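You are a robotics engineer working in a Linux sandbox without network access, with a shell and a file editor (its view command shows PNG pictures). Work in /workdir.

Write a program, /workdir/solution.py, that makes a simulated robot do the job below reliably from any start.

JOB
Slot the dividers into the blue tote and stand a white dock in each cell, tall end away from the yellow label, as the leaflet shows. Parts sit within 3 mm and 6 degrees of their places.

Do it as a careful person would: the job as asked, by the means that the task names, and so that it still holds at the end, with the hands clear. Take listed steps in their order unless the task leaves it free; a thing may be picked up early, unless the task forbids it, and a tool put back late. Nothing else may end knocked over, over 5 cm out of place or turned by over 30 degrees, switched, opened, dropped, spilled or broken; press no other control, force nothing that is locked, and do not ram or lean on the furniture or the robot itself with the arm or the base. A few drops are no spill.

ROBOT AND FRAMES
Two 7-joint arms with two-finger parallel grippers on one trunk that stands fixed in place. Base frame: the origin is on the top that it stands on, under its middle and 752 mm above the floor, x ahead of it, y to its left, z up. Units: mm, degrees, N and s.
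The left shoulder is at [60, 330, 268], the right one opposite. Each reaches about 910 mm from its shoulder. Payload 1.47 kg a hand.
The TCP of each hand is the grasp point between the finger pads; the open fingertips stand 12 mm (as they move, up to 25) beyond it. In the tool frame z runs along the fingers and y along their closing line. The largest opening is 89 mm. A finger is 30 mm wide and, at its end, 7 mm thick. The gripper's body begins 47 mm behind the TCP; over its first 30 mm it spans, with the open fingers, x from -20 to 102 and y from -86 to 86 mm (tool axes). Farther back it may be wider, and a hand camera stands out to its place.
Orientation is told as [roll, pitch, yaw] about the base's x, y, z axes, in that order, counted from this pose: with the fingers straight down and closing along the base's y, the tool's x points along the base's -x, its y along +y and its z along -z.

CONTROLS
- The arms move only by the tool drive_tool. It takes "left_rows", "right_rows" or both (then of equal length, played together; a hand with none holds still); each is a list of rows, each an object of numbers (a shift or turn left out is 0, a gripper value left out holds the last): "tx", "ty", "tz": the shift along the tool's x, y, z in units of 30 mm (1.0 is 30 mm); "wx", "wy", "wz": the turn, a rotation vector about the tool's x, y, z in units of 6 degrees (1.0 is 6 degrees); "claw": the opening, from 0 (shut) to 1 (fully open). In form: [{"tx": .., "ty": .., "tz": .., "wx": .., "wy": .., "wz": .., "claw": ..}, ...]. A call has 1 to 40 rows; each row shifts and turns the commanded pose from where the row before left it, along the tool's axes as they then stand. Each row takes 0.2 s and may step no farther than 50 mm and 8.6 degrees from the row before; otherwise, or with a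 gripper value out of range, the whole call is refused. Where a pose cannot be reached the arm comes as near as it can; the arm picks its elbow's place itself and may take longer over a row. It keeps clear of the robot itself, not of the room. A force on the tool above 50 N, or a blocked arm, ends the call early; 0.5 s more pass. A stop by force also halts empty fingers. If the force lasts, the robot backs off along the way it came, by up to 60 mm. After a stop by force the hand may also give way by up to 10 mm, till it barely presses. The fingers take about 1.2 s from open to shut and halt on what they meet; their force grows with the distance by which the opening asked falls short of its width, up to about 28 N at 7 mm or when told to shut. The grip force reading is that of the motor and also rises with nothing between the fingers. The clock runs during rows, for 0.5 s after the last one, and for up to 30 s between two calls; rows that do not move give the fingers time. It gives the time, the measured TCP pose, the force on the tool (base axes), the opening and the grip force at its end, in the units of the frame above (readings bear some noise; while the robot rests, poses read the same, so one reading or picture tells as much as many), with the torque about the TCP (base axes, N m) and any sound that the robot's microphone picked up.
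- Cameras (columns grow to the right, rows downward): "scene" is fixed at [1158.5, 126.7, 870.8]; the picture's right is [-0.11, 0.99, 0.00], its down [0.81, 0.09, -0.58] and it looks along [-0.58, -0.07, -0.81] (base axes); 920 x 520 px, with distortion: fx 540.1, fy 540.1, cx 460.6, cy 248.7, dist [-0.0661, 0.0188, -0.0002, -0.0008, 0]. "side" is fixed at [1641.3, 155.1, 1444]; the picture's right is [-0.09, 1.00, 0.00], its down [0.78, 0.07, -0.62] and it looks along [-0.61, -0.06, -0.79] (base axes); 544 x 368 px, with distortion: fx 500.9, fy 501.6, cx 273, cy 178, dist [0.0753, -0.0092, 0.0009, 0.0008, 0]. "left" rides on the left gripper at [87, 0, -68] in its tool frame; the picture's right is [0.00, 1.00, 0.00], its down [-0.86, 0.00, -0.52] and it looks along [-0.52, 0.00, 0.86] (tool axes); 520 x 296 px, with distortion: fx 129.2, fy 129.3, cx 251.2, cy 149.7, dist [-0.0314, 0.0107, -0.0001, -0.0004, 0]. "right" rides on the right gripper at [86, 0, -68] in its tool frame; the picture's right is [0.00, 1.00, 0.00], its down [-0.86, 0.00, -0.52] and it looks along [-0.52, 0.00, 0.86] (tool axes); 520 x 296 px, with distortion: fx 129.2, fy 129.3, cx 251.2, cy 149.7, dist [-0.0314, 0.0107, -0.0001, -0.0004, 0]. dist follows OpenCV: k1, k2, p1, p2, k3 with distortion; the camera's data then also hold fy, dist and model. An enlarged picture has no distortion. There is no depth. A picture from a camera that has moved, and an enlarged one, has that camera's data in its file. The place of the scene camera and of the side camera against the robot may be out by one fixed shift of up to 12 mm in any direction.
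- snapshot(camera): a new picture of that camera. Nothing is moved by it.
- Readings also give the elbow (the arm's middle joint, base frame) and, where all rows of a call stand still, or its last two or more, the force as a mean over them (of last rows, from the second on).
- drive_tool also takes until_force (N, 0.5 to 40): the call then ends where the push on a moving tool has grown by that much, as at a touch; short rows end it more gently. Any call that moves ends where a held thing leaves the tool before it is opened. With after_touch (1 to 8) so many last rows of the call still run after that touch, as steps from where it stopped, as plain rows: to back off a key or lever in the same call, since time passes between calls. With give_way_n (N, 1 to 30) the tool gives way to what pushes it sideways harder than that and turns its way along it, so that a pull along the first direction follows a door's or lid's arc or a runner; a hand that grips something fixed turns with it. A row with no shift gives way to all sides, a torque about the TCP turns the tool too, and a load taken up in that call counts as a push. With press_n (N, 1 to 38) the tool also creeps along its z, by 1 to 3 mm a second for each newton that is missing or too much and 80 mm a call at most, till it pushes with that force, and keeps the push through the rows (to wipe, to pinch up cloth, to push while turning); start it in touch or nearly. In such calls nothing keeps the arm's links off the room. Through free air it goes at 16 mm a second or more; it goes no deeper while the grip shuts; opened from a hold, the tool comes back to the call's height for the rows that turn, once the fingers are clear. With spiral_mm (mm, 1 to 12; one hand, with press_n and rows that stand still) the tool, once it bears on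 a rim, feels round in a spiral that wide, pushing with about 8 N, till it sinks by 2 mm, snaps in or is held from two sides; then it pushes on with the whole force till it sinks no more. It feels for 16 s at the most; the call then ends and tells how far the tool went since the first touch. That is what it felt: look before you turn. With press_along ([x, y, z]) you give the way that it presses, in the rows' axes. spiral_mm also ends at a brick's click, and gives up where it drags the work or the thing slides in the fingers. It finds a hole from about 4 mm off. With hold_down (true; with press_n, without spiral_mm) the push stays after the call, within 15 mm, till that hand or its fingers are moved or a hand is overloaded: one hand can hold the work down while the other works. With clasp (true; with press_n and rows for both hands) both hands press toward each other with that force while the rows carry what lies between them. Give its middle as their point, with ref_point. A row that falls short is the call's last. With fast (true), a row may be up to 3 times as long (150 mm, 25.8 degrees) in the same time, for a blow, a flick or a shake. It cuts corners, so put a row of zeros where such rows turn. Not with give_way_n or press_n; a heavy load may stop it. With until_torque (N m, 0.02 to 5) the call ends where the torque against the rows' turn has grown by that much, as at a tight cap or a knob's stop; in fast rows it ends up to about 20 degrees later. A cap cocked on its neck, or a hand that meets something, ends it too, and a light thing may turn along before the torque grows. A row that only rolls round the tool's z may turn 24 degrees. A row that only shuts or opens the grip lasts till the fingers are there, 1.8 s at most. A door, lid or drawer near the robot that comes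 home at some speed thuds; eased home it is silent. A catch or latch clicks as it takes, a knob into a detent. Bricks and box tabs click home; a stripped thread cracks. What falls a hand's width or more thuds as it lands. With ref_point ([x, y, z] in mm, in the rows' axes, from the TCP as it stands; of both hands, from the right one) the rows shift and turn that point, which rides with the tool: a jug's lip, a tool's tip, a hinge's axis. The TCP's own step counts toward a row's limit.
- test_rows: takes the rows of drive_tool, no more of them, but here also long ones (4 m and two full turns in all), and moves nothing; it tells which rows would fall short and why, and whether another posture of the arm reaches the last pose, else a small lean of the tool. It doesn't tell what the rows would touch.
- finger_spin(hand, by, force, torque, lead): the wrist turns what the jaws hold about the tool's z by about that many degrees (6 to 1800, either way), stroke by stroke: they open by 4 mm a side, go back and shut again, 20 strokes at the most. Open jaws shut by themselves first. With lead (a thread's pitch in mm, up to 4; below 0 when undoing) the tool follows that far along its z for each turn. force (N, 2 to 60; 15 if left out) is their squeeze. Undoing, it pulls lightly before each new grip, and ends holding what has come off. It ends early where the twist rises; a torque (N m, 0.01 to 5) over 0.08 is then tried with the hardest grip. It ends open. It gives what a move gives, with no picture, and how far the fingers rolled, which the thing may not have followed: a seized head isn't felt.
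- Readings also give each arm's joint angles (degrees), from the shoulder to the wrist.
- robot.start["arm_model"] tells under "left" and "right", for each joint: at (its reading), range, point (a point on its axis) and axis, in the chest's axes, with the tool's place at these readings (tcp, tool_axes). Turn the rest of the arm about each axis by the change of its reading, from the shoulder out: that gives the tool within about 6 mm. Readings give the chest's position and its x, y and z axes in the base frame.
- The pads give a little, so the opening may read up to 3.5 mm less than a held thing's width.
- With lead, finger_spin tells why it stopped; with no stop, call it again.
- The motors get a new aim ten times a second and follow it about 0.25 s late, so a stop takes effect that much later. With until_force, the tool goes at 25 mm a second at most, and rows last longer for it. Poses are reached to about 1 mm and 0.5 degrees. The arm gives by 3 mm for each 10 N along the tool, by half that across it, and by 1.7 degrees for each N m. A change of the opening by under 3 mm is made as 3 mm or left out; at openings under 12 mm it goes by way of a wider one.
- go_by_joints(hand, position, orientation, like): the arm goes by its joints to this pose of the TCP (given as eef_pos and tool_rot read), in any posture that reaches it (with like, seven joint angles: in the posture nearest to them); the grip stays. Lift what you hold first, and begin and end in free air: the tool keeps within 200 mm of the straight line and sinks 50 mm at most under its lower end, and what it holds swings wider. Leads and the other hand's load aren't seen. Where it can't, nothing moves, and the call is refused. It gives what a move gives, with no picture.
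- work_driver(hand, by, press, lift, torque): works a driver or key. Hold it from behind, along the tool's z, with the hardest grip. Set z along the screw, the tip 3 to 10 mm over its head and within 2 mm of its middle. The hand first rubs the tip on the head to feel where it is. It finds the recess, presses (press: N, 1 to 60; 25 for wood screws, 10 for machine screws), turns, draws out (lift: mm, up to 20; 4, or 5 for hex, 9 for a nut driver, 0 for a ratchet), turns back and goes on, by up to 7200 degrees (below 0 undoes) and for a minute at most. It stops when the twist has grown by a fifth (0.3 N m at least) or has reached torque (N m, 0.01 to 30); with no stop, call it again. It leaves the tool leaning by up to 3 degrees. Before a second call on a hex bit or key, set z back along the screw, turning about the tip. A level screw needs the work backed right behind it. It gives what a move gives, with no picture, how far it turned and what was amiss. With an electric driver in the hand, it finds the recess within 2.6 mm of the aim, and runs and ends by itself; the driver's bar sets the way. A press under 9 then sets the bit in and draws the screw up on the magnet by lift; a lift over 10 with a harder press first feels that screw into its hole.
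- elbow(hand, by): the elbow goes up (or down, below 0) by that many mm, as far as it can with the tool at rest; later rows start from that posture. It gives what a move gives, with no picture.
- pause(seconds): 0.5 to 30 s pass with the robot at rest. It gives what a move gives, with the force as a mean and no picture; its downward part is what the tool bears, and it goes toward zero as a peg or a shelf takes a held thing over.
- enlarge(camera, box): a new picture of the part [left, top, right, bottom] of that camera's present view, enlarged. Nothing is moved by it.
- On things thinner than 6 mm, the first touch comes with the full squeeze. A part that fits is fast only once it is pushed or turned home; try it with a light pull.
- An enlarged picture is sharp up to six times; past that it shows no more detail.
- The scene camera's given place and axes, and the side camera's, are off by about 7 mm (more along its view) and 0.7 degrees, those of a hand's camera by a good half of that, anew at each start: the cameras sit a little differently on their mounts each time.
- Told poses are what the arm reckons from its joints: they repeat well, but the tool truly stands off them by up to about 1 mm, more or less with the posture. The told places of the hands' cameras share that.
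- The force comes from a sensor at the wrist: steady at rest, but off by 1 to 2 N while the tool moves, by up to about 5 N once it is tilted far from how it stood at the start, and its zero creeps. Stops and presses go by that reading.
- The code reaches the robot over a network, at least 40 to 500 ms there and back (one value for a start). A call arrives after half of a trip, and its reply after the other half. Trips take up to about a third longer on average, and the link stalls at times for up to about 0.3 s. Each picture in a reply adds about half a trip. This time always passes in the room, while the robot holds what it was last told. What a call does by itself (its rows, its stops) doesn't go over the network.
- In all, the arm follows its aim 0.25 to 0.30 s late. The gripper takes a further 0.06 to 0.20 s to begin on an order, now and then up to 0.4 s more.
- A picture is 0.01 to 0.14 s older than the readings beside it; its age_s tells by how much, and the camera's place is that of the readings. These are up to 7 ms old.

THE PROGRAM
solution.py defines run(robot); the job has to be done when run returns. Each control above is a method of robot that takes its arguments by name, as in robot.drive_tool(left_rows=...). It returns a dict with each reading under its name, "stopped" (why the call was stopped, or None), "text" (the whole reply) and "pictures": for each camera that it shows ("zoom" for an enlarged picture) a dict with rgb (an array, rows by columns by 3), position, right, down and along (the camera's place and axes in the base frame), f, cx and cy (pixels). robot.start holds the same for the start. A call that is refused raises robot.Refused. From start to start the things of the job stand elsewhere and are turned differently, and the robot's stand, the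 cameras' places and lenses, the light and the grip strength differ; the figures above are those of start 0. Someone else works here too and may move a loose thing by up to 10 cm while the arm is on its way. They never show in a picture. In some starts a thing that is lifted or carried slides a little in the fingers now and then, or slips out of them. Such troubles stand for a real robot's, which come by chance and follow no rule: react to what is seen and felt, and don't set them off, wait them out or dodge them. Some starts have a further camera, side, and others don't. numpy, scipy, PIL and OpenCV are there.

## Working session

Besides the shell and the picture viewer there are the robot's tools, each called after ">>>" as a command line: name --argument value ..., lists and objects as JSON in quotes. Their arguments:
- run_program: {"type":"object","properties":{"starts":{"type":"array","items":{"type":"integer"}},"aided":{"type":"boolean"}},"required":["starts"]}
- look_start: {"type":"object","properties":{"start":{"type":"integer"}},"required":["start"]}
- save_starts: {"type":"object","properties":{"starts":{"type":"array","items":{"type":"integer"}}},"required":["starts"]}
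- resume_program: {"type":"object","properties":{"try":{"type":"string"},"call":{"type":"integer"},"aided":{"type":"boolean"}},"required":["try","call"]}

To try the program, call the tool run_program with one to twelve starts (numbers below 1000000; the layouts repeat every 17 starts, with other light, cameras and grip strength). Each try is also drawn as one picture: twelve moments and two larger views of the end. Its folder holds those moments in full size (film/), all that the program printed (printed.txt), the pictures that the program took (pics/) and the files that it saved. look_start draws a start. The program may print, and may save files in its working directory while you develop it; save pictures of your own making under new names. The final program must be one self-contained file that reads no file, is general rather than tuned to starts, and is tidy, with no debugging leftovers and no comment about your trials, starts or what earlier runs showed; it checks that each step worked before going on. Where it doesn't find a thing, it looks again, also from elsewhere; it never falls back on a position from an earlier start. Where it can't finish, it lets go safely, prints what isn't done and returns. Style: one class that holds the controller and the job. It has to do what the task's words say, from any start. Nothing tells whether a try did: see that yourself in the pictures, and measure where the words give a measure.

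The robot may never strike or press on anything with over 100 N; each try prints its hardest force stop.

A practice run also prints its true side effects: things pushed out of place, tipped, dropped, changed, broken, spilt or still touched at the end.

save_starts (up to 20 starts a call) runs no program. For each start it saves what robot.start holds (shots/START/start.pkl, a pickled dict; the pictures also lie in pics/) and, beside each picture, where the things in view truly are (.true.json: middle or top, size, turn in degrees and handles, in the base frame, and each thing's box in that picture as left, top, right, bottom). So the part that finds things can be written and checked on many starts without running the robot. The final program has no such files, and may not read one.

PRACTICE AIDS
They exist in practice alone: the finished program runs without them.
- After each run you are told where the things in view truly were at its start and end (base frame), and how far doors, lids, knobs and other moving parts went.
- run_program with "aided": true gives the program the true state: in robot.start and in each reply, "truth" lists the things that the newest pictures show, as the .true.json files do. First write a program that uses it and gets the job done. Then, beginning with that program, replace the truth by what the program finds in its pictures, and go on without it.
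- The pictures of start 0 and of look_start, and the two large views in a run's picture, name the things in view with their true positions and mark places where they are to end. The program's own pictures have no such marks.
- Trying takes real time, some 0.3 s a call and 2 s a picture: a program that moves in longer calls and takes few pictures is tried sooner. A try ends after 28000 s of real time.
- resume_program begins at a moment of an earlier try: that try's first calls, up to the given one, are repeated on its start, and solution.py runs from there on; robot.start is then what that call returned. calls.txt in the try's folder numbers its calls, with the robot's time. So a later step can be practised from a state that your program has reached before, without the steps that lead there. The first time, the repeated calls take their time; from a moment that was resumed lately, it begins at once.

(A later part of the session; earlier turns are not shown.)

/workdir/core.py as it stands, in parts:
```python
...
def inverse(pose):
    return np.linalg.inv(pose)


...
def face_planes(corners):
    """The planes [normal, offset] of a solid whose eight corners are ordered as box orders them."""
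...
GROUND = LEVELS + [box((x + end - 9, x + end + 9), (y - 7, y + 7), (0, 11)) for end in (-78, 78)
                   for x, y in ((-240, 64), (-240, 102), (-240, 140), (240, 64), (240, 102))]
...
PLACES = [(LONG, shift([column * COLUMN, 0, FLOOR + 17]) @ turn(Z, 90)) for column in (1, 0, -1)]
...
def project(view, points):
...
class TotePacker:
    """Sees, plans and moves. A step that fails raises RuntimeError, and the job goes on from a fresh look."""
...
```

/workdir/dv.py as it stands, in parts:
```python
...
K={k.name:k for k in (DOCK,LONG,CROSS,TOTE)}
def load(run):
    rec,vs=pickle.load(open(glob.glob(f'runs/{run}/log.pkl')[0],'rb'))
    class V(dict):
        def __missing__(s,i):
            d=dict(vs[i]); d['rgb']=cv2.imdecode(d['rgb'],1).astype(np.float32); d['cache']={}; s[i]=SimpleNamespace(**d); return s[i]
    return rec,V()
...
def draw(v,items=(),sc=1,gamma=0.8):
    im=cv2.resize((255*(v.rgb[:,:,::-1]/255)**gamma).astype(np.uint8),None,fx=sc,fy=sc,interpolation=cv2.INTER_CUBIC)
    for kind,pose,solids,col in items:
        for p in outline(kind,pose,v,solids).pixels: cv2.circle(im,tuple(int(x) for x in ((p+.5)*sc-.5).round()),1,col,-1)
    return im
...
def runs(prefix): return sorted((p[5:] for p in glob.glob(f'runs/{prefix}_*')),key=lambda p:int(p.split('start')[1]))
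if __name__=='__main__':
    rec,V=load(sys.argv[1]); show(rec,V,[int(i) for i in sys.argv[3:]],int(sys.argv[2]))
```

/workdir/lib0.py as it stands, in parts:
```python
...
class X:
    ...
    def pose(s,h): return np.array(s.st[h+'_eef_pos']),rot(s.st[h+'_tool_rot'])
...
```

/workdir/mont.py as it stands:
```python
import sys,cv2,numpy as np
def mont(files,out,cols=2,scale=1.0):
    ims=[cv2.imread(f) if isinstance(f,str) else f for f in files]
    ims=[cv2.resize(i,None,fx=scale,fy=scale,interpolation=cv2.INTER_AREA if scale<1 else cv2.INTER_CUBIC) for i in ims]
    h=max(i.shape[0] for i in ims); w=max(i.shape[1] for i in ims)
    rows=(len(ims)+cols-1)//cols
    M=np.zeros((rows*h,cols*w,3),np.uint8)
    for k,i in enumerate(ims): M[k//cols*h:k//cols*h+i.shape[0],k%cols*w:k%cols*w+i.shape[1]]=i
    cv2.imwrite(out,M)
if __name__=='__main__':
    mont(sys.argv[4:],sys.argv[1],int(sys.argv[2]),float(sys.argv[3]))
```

>>> run_program --starts '[13,14,15,16,17,18,20,2,10]' --aided true

```text
start 13: the program ran to its end; ended at 132 s after 77 calls; force stops 0; side effects: none; picture: runs/017_start13/film.png
truly, at the start (base frame, mm): long divider middle [319.0, 116.0, 25.0], turned 43.0 degrees; long divider middle [293.0, 144.0, 25.0], turned 43.0 degrees; long divider middle [268.0, 172.0, 25.0], turned 43.0 degrees; cross divider middle [673.0, 440.0, 25.0], turned 43.0 degrees; cross divider middle [647.0, 468.0, 25.0], turned 43.0 degrees; white charging dock middle [494.0, 64.0, 32.0], turned 31.0 degrees; white charging dock middle [419.0, -4.0, 32.0], turned 42.0 degrees; white charging dock middle [347.0, -89.0, 32.0], turned -100.0 degrees; white charging dock middle [418.0, 115.0, 32.0], turned 46.0 degrees; white charging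 dock middle [362.0, 63.0, 32.0], turned 44.0 degrees; white charging dock middle [281.0, 5.0, 32.0], turned -7.0 degrees; white charging dock middle [724.0, 276.0, 32.0], turned 43.0 degrees; white charging dock middle [781.0, 328.0, 32.0], turned 46.0 degrees; white charging dock middle [805.0, 447.0, 32.0], turned 99.0 degrees; white charging dock middle [649.0, 337.0, 32.0], turned -162.0 degrees; white charging dock middle [721.0, 392.0, 32.0], turned 40.0 degrees
truly, at the end (base frame, mm): long divider middle [319.0, 116.0, 25.0], turned 43.0 degrees; long divider middle [293.0, 144.0, 25.0], turned 43.0 degrees; long divider middle [402.0, 154.0, 56.0], turned 74.0 degrees; cross divider middle [673.0, 440.0, 25.0], turned 43.0 degrees; cross divider middle [647.0, 468.0, 25.0], turned 43.0 degrees; white charging dock middle [494.0, 64.0, 32.0], turned 31.0 degrees; white charging dock middle [419.0, -4.0, 32.0], turned 42.0 degrees; white charging dock middle [347.0, -89.0, 32.0], turned -100.0 degrees; white charging dock middle [418.0, 115.0, 32.0], turned 46.0 degrees; white charging dock middle [362.0, 63.0, 32.0], turned 44.0 degrees; white charging dock middle [281.0, 5.0, 32.0], turned -7.0 degrees; white charging dock middle [724.0, 276.0, 32.0], turned 43.0 degrees; white charging dock middle [781.0, 328.0, 32.0], turned 46.0 degrees; white charging dock middle [805.0, 447.0, 32.0], turned 99.0 degrees; white charging dock middle [649.0, 337.0, 32.0], turned -162.0 degrees; white charging dock middle [721.0, 392.0, 32.0], turned 40.0 degrees

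start 14: the program ran to its end; ended at 569 s after 312 calls; force stops 0; side effects: none; picture: runs/017_start14/film.png
truly, at the start (base frame, mm): long divider middle [343.0, 140.0, 23.0], turned 50.0 degrees; long divider middle [314.0, 165.0, 23.0], turned 50.0 degrees; long divider middle [285.0, 189.0, 23.0], turned 50.0 degrees; cross divider middle [654.0, 506.0, 23.0], turned 50.0 degrees; cross divider middle [625.0, 531.0, 23.0], turned 50.0 degrees; white charging dock middle [535.0, 66.0, 31.0], turned 107.0 degrees; white charging dock middle [336.0, 26.0, 31.0], turned 83.0 degrees; white charging dock middle [401.0, -64.0, 30.0], turned 167.0 degrees; white charging dock middle [423.0, 169.0, 31.0], turned 138.0 degrees; white charging dock middle [393.0, 93.0, 31.0], turned 51.0 degrees; white charging dock middle [233.0, 196.0, 22.0], turned -38.0 degrees; white charging dock middle [785.0, 305.0, 27.0], turned 24.0 degrees; white charging dock middle [775.0, 408.0, 31.0], turned 53.0 degrees; white charging dock middle [826.0, 467.0, 31.0], turned 54.0 degrees; white charging dock middle [659.0, 407.0, 31.0], turned 53.0 degrees; white charging dock middle [708.0, 464.0, 31.0], turned 48.0 degrees
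truly, at the end (base frame, mm): long divider middle [515.0, 243.0, 27.0], turned 140.0 degrees; long divider middle [548.0, 282.0, 27.0], turned 140.0 degrees; long divider middle [581.0, 321.0, 27.0], turned 140.0 degrees; cross divider middle [576.0, 258.0, 27.0], turned 50.0 degrees; cross divider middle [520.0, 305.0, 27.0], turned 49.0 degrees; white charging dock middle [535.0, 66.0, 31.0], turned 107.0 degrees; white charging dock middle [336.0, 26.0, 31.0], turned 83.0 degrees; white charging dock middle [401.0, -64.0, 30.0], turned 167.0 degrees; white charging dock middle [414.0, 217.0, 46.0], turned 134.0 degrees; white charging dock middle [393.0, 93.0, 31.0], turned 51.0 degrees; white charging dock middle [440.0, 271.0, 35.0], turned 50.0 degrees; white charging dock middle [785.0, 304.0, 26.0], turned 24.0 degrees; white charging dock middle [775.0, 408.0, 31.0], turned 53.0 degrees; white charging dock middle [826.0, 467.0, 31.0], turned 54.0 degrees; white charging dock middle [659.0, 407.0, 31.0], turned 53.0 degrees; white charging dock middle [708.0, 464.0, 31.0], turned 48.0 degrees

start 15: the program ran to its end; ended at 479 s after 235 calls; force stops 0; side effects: none; picture: runs/017_start15/film.png
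truly, at the start (base frame, mm): long divider middle [347.0, 96.0, 20.0], turned 43.0 degrees; long divider middle [321.0, 124.0, 20.0], turned 43.0 degrees; long divider middle [295.0, 152.0, 20.0], turned 43.0 degrees; cross divider middle [700.0, 420.0, 20.0], turned 43.0 degrees; cross divider middle [675.0, 448.0, 20.0], turned 43.0 degrees; white charging dock middle [522.0, -3.0, 27.0], turned 58.0 degrees; white charging dock middle [447.0, -23.0, 27.0], turned 42.0 degrees; white charging dock middle [390.0, -103.0, 27.0], turned -40.0 degrees; white charging dock middle [197.0, 124.0, 18.0], turned -55.0 degrees; white charging dock middle [418.0, 84.0, 27.0], turned -138.0 degrees; white charging dock middle [318.0, -10.0, 27.0], turned -26.0 degrees; white charging dock middle [752.0, 256.0, 27.0], turned 43.0 degrees; white charging dock middle [808.0, 308.0, 27.0], turned 46.0 degrees; white charging dock middle [823.0, 430.0, 27.0], turned 51.0 degrees; white charging dock middle [693.0, 322.0, 27.0], turned 46.0 degrees; white charging dock middle [749.0, 372.0, 27.0], turned 40.0 degrees
truly, at the end (base frame, mm): long divider middle [528.0, 176.0, 24.0], turned 132.0 degrees; long divider middle [566.0, 211.0, 24.0], turned 132.0 degrees; long divider middle [604.0, 246.0, 24.0], turned 132.0 degrees; cross divider middle [591.0, 183.0, 24.0], turned 42.0 degrees; cross divider middle [542.0, 238.0, 24.0], turned 42.0 degrees; white charging dock middle [522.0, -3.0, 27.0], turned 58.0 degrees; white charging dock middle [447.0, -23.0, 27.0], turned 42.0 degrees; white charging dock middle [390.0, -103.0, 27.0], turned -40.0 degrees; white charging dock middle [396.0, 196.0, 28.0], turned 40.0 degrees; white charging dock middle [418.0, 84.0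, 27.0], turned -138.0 degrees; white charging dock middle [318.0, -10.0, 27.0], turned -26.0 degrees; white charging dock middle [752.0, 256.0, 27.0], turned 43.0 degrees; white charging dock middle [808.0, 308.0, 27.0], turned 46.0 degrees; white charging dock middle [823.0, 430.0, 27.0], turned 51.0 degrees; white charging dock middle [693.0, 322.0, 27.0], turned 46.0 degrees; white charging dock middle [749.0, 372.0, 27.0], turned 40.0 degrees

start 16: the program ran to its end; ended at 283 s after 135 calls; force stops 0; side effects: none; picture: runs/017_start16/film.png
truly, at the start (base frame, mm): long divider middle [477.0, -132.0, 26.0], turned 94.0 degrees; long divider middle [439.0, -134.0, 26.0], turned 94.0 degrees; long divider middle [401.0, -137.0, 26.0], turned 94.0 degrees; cross divider middle [444.0, 347.0, 26.0], turned 94.0 degrees; cross divider middle [406.0, 344.0, 26.0], turned 94.0 degrees; white charging dock middle [627.0, -48.0, 33.0], turned 98.0 degrees; white charging dock middle [633.0, -128.0, 33.0], turned 94.0 degrees; white charging dock middle [674.0, -232.0, 33.0], turned -43.0 degrees; white charging dock middle [540.0, -55.0, 33.0], turned 98.0 degrees; white charging dock middle [545.0, -131.0, 33.0], turned 95.0 degrees; white charging dock middle [550.0, -207.0, 33.0], turned 91.0 degrees; white charging dock middle [626.0, 289.0, 33.0], turned -74.0 degrees; white charging dock middle [667.0, 380.0, 29.0], turned 96.0 degrees; white charging dock middle [594.0, 470.0, 33.0], turned 52.0 degrees; white charging dock middle [496.0, 281.0, 33.0], turned -87.0 degrees; white charging dock middle [557.0, 363.0, 33.0], turned -4.0 degrees
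truly, at the end (base frame, mm): long divider middle [477.0, -132.0, 26.0], turned 94.0 degrees; long divider middle [523.0, 51.0, 35.0], turned 159.0 degrees; long divider middle [520.0, 163.0, 30.0], turned -176.0 degrees; cross divider middle [444.0, 347.0, 26.0], turned 94.0 degrees; cross divider middle [406.0, 344.0, 26.0], turned 94.0 degrees; white charging dock middle [627.0, -48.0, 33.0], turned 98.0 degrees; white charging dock middle [633.0, -128.0, 33.0], turned 94.0 degrees; white charging dock middle [674.0, -232.0, 33.0], turned -43.0 degrees; white charging dock middle [540.0, -55.0, 33.0], turned 98.0 degrees; white charging dock middle [545.0, -131.0, 33.0], turned 95.0 degrees; white charging dock middle [550.0, -207.0, 33.0], turned 91.0 degrees; white charging dock middle [626.0, 289.0, 33.0], turned -74.0 degrees; white charging dock middle [667.0, 380.0, 29.0], turned 96.0 degrees; white charging dock middle [594.0, 470.0, 33.0], turned 52.0 degrees; white charging dock middle [496.0, 281.0, 33.0], turned -87.0 degrees; white charging dock middle [557.0, 363.0, 33.0], turned -4.0 degrees

start 17: the program did not end by itself; ended at 204 s after 143 calls; force stops 0; side effects: tt cross1 is still touched; picture: runs/017_start17/film.png
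truly, at the start (base frame, mm): long divider middle [318.0, 38.0, 18.0], turned 38.0 degrees; long divider middle [295.0, 68.0, 18.0], turned 38.0 degrees; long divider middle [271.0, 98.0, 18.0], turned 38.0 degrees; cross divider middle [695.0, 335.0, 18.0], turned 38.0 degrees; cross divider middle [671.0, 365.0, 18.0], turned 38.0 degrees; white charging dock middle [472.0, -39.0, 25.0], turned 43.0 degrees; white charging dock middle [410.0, -89.0, 25.0], turned 38.0 degrees; white charging dock middle [353.0, -134.0, 25.0], turned 42.0 degrees; white charging dock middle [417.0, 30.0, 25.0], turned 42.0 degrees; white charging dock middle [357.0, -18.0, 25.0], turned 40.0 degrees; white charging dock middle [306.0, -55.0, 25.0], turned 34.0 degrees; white charging dock middle [788.0, 116.0, 21.0], turned -122.0 degrees; white charging dock middle [829.0, 196.0, 25.0], turned 180.0 degrees; white charging dock middle [893.0, 266.0, 25.0], turned 12.0 degrees; white charging dock middle [680.0, 237.0, 25.0], turned 42.0 degrees; white charging dock middle [739.0, 284.0, 25.0], turned 36.0 degrees
truly, at the end (base frame, mm): long divider middle [505.0, 104.0, 22.0], turned 128.0 degrees; long divider middle [546.0, 136.0, 22.0], turned 128.0 degrees; long divider middle [587.0, 168.0, 22.0], turned 128.0 degrees; cross divider middle [695.0, 335.0, 18.0], turned 38.0 degrees; cross divider middle [523.0, 165.0, 67.0], turned 38.0 degrees; white charging dock middle [472.0, -39.0, 25.0], turned 43.0 degrees; white charging dock middle [410.0, -89.0, 25.0], turned 38.0 degrees; white charging dock middle [353.0, -134.0, 25.0], turned 42.0 degrees; white charging dock middle [417.0, 30.0, 25.0], turned 42.0 degrees; white charging dock middle [357.0, -18.0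, 25.0], turned 40.0 degrees; white charging dock middle [306.0, -55.0, 25.0], turned 34.0 degrees; white charging dock middle [788.0, 116.0, 21.0], turned -122.0 degrees; white charging dock middle [829.0, 196.0, 25.0], turned 180.0 degrees; white charging dock middle [893.0, 266.0, 25.0], turned 12.0 degrees; white charging dock middle [680.0, 237.0, 25.0], turned 42.0 degrees; white charging dock middle [739.0, 284.0, 25.0], turned 36.0 degrees

start 18: the program ran to its end; ended at 314 s after 171 calls; force stops 0; side effects: none; picture: runs/017_start18/film.png
truly, at the start (base frame, mm): long divider middle [313.0, 102.0, 24.0], turned 44.0 degrees; long divider middle [287.0, 129.0, 24.0], turned 44.0 degrees; long divider middle [260.0, 156.0, 24.0], turned 44.0 degrees; cross divider middle [657.0, 437.0, 24.0], turned 44.0 degrees; cross divider middle [631.0, 464.0, 24.0], turned 44.0 degrees; white charging dock middle [474.0, 41.0, 31.0], turned 49.0 degrees; white charging dock middle [417.0, -15.0, 31.0], turned 44.0 degrees; white charging dock middle [386.0, -89.0, 31.0], turned 91.0 degrees; white charging dock middle [413.0, 104.0, 31.0], turned 48.0 degrees; white charging dock middle [358.0, 51.0, 31.0], turned 46.0 degrees; white charging dock middle [303.0, -3.0, 31.0], turned 42.0 degrees; white charging dock middle [748.0, 231.0, 29.0], turned -149.0 degrees; white charging dock middle [768.0, 327.0, 31.0], turned 47.0 degrees; white charging dock middle [814.0, 416.0, 31.0], turned -58.0 degrees; white charging dock middle [676.0, 298.0, 31.0], turned 129.0 degrees; white charging dock middle [707.0, 390.0, 31.0], turned 42.0 degrees
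truly, at the end (base frame, mm): long divider middle [314.0, 101.0, 24.0], turned 44.0 degrees; long divider middle [286.0, 129.0, 24.0], turned 44.0 degrees; long divider middle [517.0, 238.0, 48.0], turned 39.0 degrees; cross divider middle [657.0, 437.0, 24.0], turned 44.0 degrees; cross divider middle [631.0, 464.0, 24.0], turned 44.0 degrees; white charging dock middle [474.0, 41.0, 31.0], turned 49.0 degrees; white charging dock middle [417.0, -15.0, 31.0], turned 44.0 degrees; white charging dock middle [386.0, -89.0, 31.0], turned 91.0 degrees; white charging dock middle [413.0, 104.0, 31.0], turned 48.0 degrees; white charging dock middle [358.0, 51.0, 31.0], turned 46.0 degrees; white charging dock middle [303.0, -3.0, 31.0], turned 42.0 degrees; white charging dock middle [748.0, 231.0, 29.0], turned -149.0 degrees; white charging dock middle [768.0, 327.0, 31.0], turned 47.0 degrees; white charging dock middle [814.0, 416.0, 31.0], turned -58.0 degrees; white charging dock middle [676.0, 298.0, 31.0], turned 129.0 degrees; white charging dock middle [707.0, 390.0, 31.0], turned 42.0 degrees

start 20: the program ran to its end; ended at 518 s after 253 calls; force stops 0; side effects: none; picture: runs/017_start20/film.png
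truly, at the start (base frame, mm): long divider middle [260.0, -131.0, 20.0], turned 0.0 degrees; long divider middle [260.0, -93.0, 20.0], turned 0.0 degrees; long divider middle [260.0, -55.0, 20.0], turned 0.0 degrees; cross divider middle [740.0, -131.0, 20.0], turned 0.0 degrees; cross divider middle [740.0, -93.0, 20.0], turned 0.0 degrees; white charging dock middle [333.0, -287.0, 27.0], turned 4.0 degrees; white charging dock middle [253.0, -287.0, 27.0], turned 0.0 degrees; white charging dock middle [181.0, -287.0, 27.0], turned 3.0 degrees; white charging dock middle [332.0, -199.0, 27.0], turned 4.0 degrees; white charging dock middle [256.0, -199.0, 27.0], turned 1.0 degrees; white charging dock middle [180.0, -199.0, 27.0], turned -3.0 degrees; white charging dock middle [667.0, -287.0, 27.0], turned 1.0 degrees; white charging dock middle [743.0, -287.0, 27.0], turned 3.0 degrees; white charging dock middle [821.0, -287.0, 27.0], turned 4.0 degrees; white charging dock middle [667.0, -199.0, 27.0], turned 3.0 degrees; white charging dock middle [743.0, -199.0, 27.0], turned -2.0 degrees
truly, at the end (base frame, mm): long divider middle [552.0, -194.0, 24.0], turned -90.0 degrees; long divider middle [500.0, -194.0, 24.0], turned -90.0 degrees; long divider middle [449.0, -194.0, 24.0], turned -90.0 degrees; cross divider middle [500.0, -157.0, 24.0], turned 0.0 degrees; cross divider middle [500.0, -231.0, 24.0], turned 0.0 degrees; white charging dock middle [333.0, -287.0, 27.0], turned 4.0 degrees; white charging dock middle [253.0, -287.0, 27.0], turned 0.0 degrees; white charging dock middle [423.0, -120.0, 31.0], turned 3.0 degrees; white charging dock middle [328.0, -199.0, 27.0], turned 10.0 degrees; white charging dock middle [256.0, -199.0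, 27.0], turned 1.0 degrees; white charging dock middle [365.0, -161.0, 22.0], turned 178.0 degrees; white charging dock middle [667.0, -287.0, 27.0], turned 1.0 degrees; white charging dock middle [743.0, -287.0, 27.0], turned 3.0 degrees; white charging dock middle [821.0, -287.0, 27.0], turned 4.0 degrees; white charging dock middle [667.0, -199.0, 27.0], turned 3.0 degrees; white charging dock middle [743.0, -199.0, 27.0], turned -2.0 degrees

start 2: the program ran to its end; ended at 535 s after 235 calls; force stops 0; side effects: none; picture: runs/017_start2/film.png
truly, at the start (base frame, mm): long divider middle [363.0, 131.0, 18.0], turned 47.0 degrees; long divider middle [335.0, 157.0, 18.0], turned 47.0 degrees; long divider middle [307.0, 184.0, 18.0], turned 47.0 degrees; cross divider middle [692.0, 481.0, 18.0], turned 47.0 degrees; cross divider middle [664.0, 507.0, 18.0], turned 47.0 degrees; white charging dock middle [549.0, 50.0, 25.0], turned 40.0 degrees; white charging dock middle [472.0, 20.0, 25.0], turned 46.0 degrees; white charging dock middle [422.0, -33.0, 25.0], turned 50.0 degrees; white charging dock middle [462.0, 138.0, 25.0], turned 50.0 degrees; white charging dock middle [401.0, 88.0, 25.0], turned -170.0 degrees; white charging dock middle [357.0, 27.0, 25.0], turned 44.0 degrees; white charging dock middle [755.0, 321.0, 25.0], turned 48.0 degrees; white charging dock middle [808.0, 376.0, 25.0], turned 50.0 degrees; white charging dock middle [861.0, 433.0, 25.0], turned 51.0 degrees; white charging dock middle [692.0, 382.0, 25.0], turned 50.0 degrees; white charging dock middle [743.0, 436.0, 25.0], turned 45.0 degrees
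truly, at the end (base frame, mm): long divider middle [539.0, 226.0, 22.0], turned 137.0 degrees; long divider middle [574.0, 263.0, 22.0], turned 137.0 degrees; long divider middle [609.0, 301.0, 22.0], turned 137.0 degrees; cross divider middle [600.0, 237.0, 22.0], turned 47.0 degrees; cross divider middle [547.0, 288.0, 22.0], turned 47.0 degrees; white charging dock middle [549.0, 50.0, 25.0], turned 40.0 degrees; white charging dock middle [472.0, 20.0, 25.0], turned 46.0 degrees; white charging dock middle [422.0, -33.0, 25.0], turned 50.0 degrees; white charging dock middle [462.0, 138.0, 25.0], turned 51.0 degrees; white charging dock middle [443.0, 186.0, 48.0], turned 99.0 degrees; white charging dock middle [357.0, 27.0, 25.0], turned 44.0 degrees; white charging dock middle [755.0, 321.0, 25.0], turned 48.0 degrees; white charging dock middle [808.0, 376.0, 25.0], turned 50.0 degrees; white charging dock middle [861.0, 433.0, 25.0], turned 51.0 degrees; white charging dock middle [692.0, 382.0, 25.0], turned 50.0 degrees; white charging dock middle [743.0, 436.0, 25.0], turned 45.0 degrees

start 10: the program did not end by itself; ended at 282 s after 210 calls; force stops 0; side effects: none; picture: runs/017_start10/film.png
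truly, at the start (base frame, mm): long divider middle [270.0, 98.0, 25.0], turned 41.0 degrees; long divider middle [245.0, 127.0, 25.0], turned 41.0 degrees; long divider middle [220.0, 156.0, 25.0], turned 41.0 degrees; cross divider middle [633.0, 413.0, 25.0], turned 41.0 degrees; cross divider middle [608.0, 442.0, 25.0], turned 41.0 degrees; white charging dock middle [428.0, 28.0, 32.0], turned 45.0 degrees; white charging dock middle [367.0, -24.0, 32.0], turned 41.0 degrees; white charging dock middle [313.0, -71.0, 32.0], turned 44.0 degrees; white charging dock middle [370.0, 95.0, 32.0], turned 45.0 degrees; white charging dock middle [312.0, 45.0, 32.0], turned 42.0 degrees; white charging dock middle [254.0, -5.0, 32.0], turned 38.0 degrees; white charging dock middle [663.0, 238.0, 32.0], turned 28.0 degrees; white charging dock middle [737.0, 298.0, 32.0], turned 44.0 degrees; white charging dock middle [803.0, 336.0, 32.0], turned -124.0 degrees; white charging dock middle [623.0, 315.0, 32.0], turned 44.0 degrees; white charging dock middle [679.0, 364.0, 32.0], turned 39.0 degrees
truly, at the end (base frame, mm): long divider middle [454.0, 173.0, 29.0], turned 131.0 degrees; long divider middle [493.0, 207.0, 29.0], turned 131.0 degrees; long divider middle [532.0, 241.0, 29.0], turned 131.0 degrees; cross divider middle [517.0, 179.0, 29.0], turned 41.0 degrees; cross divider middle [469.0, 234.0, 29.0], turned 41.0 degrees; white charging dock middle [428.0, 28.0, 32.0], turned 45.0 degrees; white charging dock middle [367.0, -24.0, 32.0], turned 41.0 degrees; white charging dock middle [386.0, 211.0, 36.0], turned 42.0 degrees; white charging dock middle [370.0, 95.0, 32.0], turned 45.0 degrees; white charging dock middle [312.0, 45.0, 32.0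], turned 42.0 degrees; white charging dock middle [254.0, -5.0, 32.0], turned 38.0 degrees; white charging dock middle [663.0, 238.0, 32.0], turned 28.0 degrees; white charging dock middle [737.0, 298.0, 32.0], turned 44.0 degrees; white charging dock middle [803.0, 336.0, 32.0], turned -124.0 degrees; white charging dock middle [623.0, 315.0, 32.0], turned 44.0 degrees; white charging dock middle [679.0, 364.0, 32.0], turned 39.0 degrees
```

```bash
cd /workdir; for s in 17 10; do cat runs/017_start$s/printed.txt | tail -5; ls runs/017_start$s; tail -5 runs/017_start$s/log.txt | cut -c1-200; tail -3 runs/017_start$s/calls.txt; done; for s in 13 14 15 16 18 20 2; do echo == $s; awk '/DROP/{p=1} p' runs/017_start$s/log.txt | grep -E "DROP|LOST|SURVEY|adopt|Setback|Error|other|replaced" | sed -E 's/ +/ /g; s/real.*//' | cut -c1-130 | awk '!(/LOST/&&s[$3$4$5$6]++)' | head -16; done
```

```text
calls.txt
film
film.png
log.txt
pics
printed.txt
solution.py
  fit 97 put long divider 0.70 alt 0.70 moved [-0.6  0.2 -0.1  0.   0.  -0. ] ERR [ 0.8 -1.6  0.1] yaw 0.4 tilt 0/0
PICK 125 cross divider left cost -2.0 1.7 0.0 [ 239.6  102.6   17.     0.     0.  -180. ] -> [  0.   36.7  21.  180. ] lean 0 w 2.4 t 180.4 real 192
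  fit 98 pick cross divider 0.59 alt 0.59 moved [-1.6 -0.1  0.   0.  -0.   0. ] ERR [ 1.4 -0.1  0.2] yaw 0.4 tilt 0/180
  opening 2.3
  fit 99 line_up cross divider 0.64 moved [ 0.4  0.7 -0.3  0.2  0.4  0.1] ERR [ 0.4 -1.1 -1.1] yaw 0.6 tilt 0/180
141 203.3 s enlarge
142 203.7 s enlarge
143 203.8 s enlarge
calls.txt
film
film.png
log.txt
pics
printed.txt
solution.py
  fit 108 pick dock 0.67 alt 0.46 moved [ 0.4  2.4  0.  -0.  -0.   0.2] ERR [ 0.6 -1.2 -0.5] yaw 0.6 tilt 0/0
  opening 35.7
  fit 110 line_up dock 0.56 moved [ 0.6 -0.4  2.2  4.2  0.  -0.2] ERR [ 1.2 -1.7  2.3] yaw 0.3 tilt 4/0
  fit 111 line_up dock 0.61 moved [ 0.1  0.1 -0.4  0.2 -0.1 -0.3] ERR [ 1.  -1.8  2.2] yaw -0.5 tilt 1/4
  lower True [ 0.5 -0.6 -0.6] opening 35.7 [0.6 0.5 2.8]
208 281.3 s enlarge
209 281.6 s enlarge
210 282.1 s enlarge
== 13
 DROP 52
Setback: a long divider slipped out.
SURVEY 54 [-88.7 43.4 126.8] False 
 LOST 127 [('long ', [-154.0, 37.0, 47.0, 32.0], 83), ('white', [-245.0, -3.0, 23.0, 2.0], 0)]
 adopt long divider 0.46 [-161.3 48.8 27. -9. 1.5 31.2] ERR [ -7.5 11.8 -19.6] yaw -0.6 tilt 9/83
SURVEY 63 [-88.7 43.4 126.8] True 
 s.surveys += 1; assert s.surveys <= MAX_SURVEYS
AssertionError
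== 14
 DROP 223
Setback: a dock slipped out.
SURVEY 225 [-110.6 84.6 171.5] False 
 LOST 184 [('white', [-198.0, 87.0, 30.0, 42.0], 13)]
 adopt dock 0.63 [-198.3 85.1 29.7 -9.6 -1.1 39.6] ERR [-0.4 -1.7 -0.2] yaw -2.5 tilt 9/13
 DROP 270
Setback: a dock slipped out.
SURVEY 272 [-54.1 62.2 126.7] False 
 LOST 225 [('white', [-136.0, 61.0, 39.0, 84.0], 52)]
SURVEY 280 [-54.1 62.2 126.7] True 
SURVEY 294 [-250. 10. 0.] False 
SURVEY 303 [250. 10. 0.] False 
 s.surveys += 1; assert s.surveys <= MAX_SURVEYS
AssertionError
== 15
 DROP 192
Setback: a dock slipped out.
SURVEY 194 [-47.9 70.2 138.5] False 
 LOST 148 [('white', [-136.0, 104.0, 23.0, -2.0], 81)]
SURVEY 203 [-47.9 70.2 138.5] True 
SURVEY 217 [-250. 10. 0.] False 
SURVEY 226 [250. 10. -0.] False 
 s.surveys += 1; assert s.surveys <= MAX_SURVEYS
AssertionError
== 16
 DROP 78
Setback: a long divider slipped out.
SURVEY 80 [-48.6 8.1 126.9] False 
 LOST 103 [('long ', [-53.0, 4.0, 24.0, 67.0], 107)]
 other long divider 0.49 [51.7 73.5 20.7 0.9 0.5 89.6]
 other long divider 0.49 [51.7 73.4 20.6 0.8 0.5 89.7]
SURVEY 90 [-48.6 8.1 126.9] True 
 adopt long divider 0.86 [-52.6 3.5 24.2 86.7 63.8 39.7] ERR [-0. -0.7 0.5] yaw -0.2 tilt 104/107
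Setback: a long divider could not be gripped.
SURVEY 115 [ 3.8 -20.8 108.2] False 
 LOST 156 [('long ', [-60.0, 6.0, 26.0, 65.0], 108)]
 adopt long divider 0.57 [-75.1 9.5 15. -3.2 8.6 65.2] ERR [-14.6 3.6 -10.8] yaw 0.6 tilt 9/108
 other long divider 0.46 [ 51. -73.3 20.3 1.2 1.4 89.9]
 other long divider 0.46 [51.4 73.7 20.4 1.3 1.2 89.9]
 other long divider 0.35 [-46.8 66.9 6.7 -3.3 7.2 63.9]
Setback: a long divider is not where it was.
== 18
 DROP 52
Setback: a long divider slipped out.
SURVEY 54 [-122.3 73.7 123. ] False 
 LOST 107 [('long ', [-193.0, 84.0, 37.0, 3.0], 90)]
SURVEY 62 [-122.3 73.7 123. ] True 
 adopt long divider 0.84 [-193.3 83.8 38.1 89.8 0.9 3.5] ERR [-0.5 -0.4 0.7] yaw 0.0 tilt 90/90
 other long divider 0.52 [-162.5 85.3 39. -88.9 -2.9 1.5]
 other long divider 0.50 [-159. 85.5 39.1 90.6 1.4 3.1]
 other long divider 0.41 [-191.2 99.1 22. -2.4 -1.7 2.7]
 other long divider 0.39 [-194.5 101.2 19.5 6.7 -3.9 -179.6]
Setback: a long divider could not be gripped.
SURVEY 115 [-62.8 -61. 118.6] False 
 LOST 171 [('long ', [1.0, 10.0, 40.0, -5.0], 90)]
 adopt long divider 0.44 [ 4.4 27. 21. 0. 0. 174.6] ERR [ 3.8 16.6 -19.4] yaw -0.2 tilt 0/90
Setback: a long divider is not where it was.
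SURVEY 126 [ 16.2 26. 114. ] False 
== 20
 DROP 239
Setback: a dock slipped out.
SURVEY 241 [-22. 75.8 133. ] False 
 LOST 155 [('white', [-134.0, 34.0, 19.0, 178.0], 99)]
 adopt dock 0.46 [ 56.4 239.4 20.5 0.9 -0.3 67.5] ERR [132.5 164.7 -7.2] yaw 64.4 tilt 1/0
 other dock 0.45 [-134. 32.7 23. -0. 0. -2.4]
 other dock 0.44 [-134. 32.4 23. -0. 0. -1.6]
 other dock 0.37 [-132.1 37.6 23. -0. -0. -174.4]
 other dock 0.36 [ 78.8 240.9 24. -0.6 0.2 -47.4]
Setback: the left arm has no free way.
Setback: the left arm has no free way.
Setback: the left arm has no free way.
Setback: the left arm has no free way.
Setback: the left arm has no free way.
Setback: the left arm has no free way.
Setback: the left arm has no free way.
== 2
 DROP 193
Setback: a dock slipped out.
SURVEY 195 [-60.8 82.7 130.7] False 
 LOST 142 [('white', [-145.0, 43.0, 47.0, 52.0], 34)]
SURVEY 203 [-60.8 82.7 130.7] True 
SURVEY 217 [-250. 10. 0.] False 
SURVEY 226 [250. 10. 0.] False 
 s.surveys += 1; assert s.surveys <= MAX_SURVEYS
AssertionError
```

```bash
cd /workdir; rm -f v/a.png; cat >> dv.py <<'EOF'
EOF
python3 - <<'EOF'
s=open('/workdir/dv.py').read(); i=s.index("if __name__")
s=s[:i]+'''def crop(v,point,items=(),size=70,px=210):
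    c=project(v,np.array(point)); r=size*v.focal[0]/((point-v.pose[:3,3])@v.pose[:3,2]); k=px/2/r
    w=SimpleNamespace(**vars(v)); w.rgb=np.clip(cv2.warpAffine(v.rgb,np.array([[k,0,px/2-k*c[0]],[0,k,px/2-k*c[1]]]),(px,px),flags=cv2.INTER_CUBIC),0,255); w.focal=v.focal*k; w.centre=(v.centre-c)*k+px/2
    return draw(w,items,gamma=1)
def restore(r):
    """a TotePacker shell in the state of a 'hunt' record"""
    d=TotePacker.__new__(TotePacker); d.tote=r['tote']; d.leaflet=r['leaflet']; d.ground=np.array([face_planes(c) for c in GROUND])@inverse(d.tote)
    d.places=[SimpleNamespace(kind=k,pose=d.tote@p) for k,p in PLACES]; d.things=[SimpleNamespace(kind=K[k],pose=p,score=.6) for k,p in r['things']]; return d
'''+s[i:]
open('/workdir/dv.py','w').write(s)
EOF
cat > t23.py <<'EOF'
from dv import *
ims=[]
for run in ('017_start14','017_start15','017_start2'):
    rec,V=load(run); r=[r for r in rec if r['who']=='hunt' and r['fallen']][0]; p=np.array(r['lost'][0]['centre'])
    row=[crop(V[i],p) for i in r['views']]; ims+=row+[row[0]*0]*(6-len(row)); print([(V[i].camera,round(V[i].focal[0]/np.linalg.norm(p-V[i].pose[:3,3]),2)) for i in r['views']])
mont(ims,'v/a.png',6,1)
EOF
python3 t23.py
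```

```text
[('left', np.float64(0.96)), ('left', np.float64(0.66)), ('left', np.float64(0.82)), ('left', np.float64(0.67)), ('scene', np.float64(1.73)), ('side', np.float64(0.98))]
[('left', np.float64(0.9)), ('left', np.float64(0.62)), ('left', np.float64(0.76)), ('left', np.float64(0.66)), ('scene', np.float64(1.73)), ('side', np.float64(0.85))]
[('left', np.float64(0.99)), ('left', np.float64(0.7)), ('left', np.float64(0.83)), ('left', np.float64(0.65)), ('scene', np.float64(1.52)), ('side', np.float64(0.99))]
```

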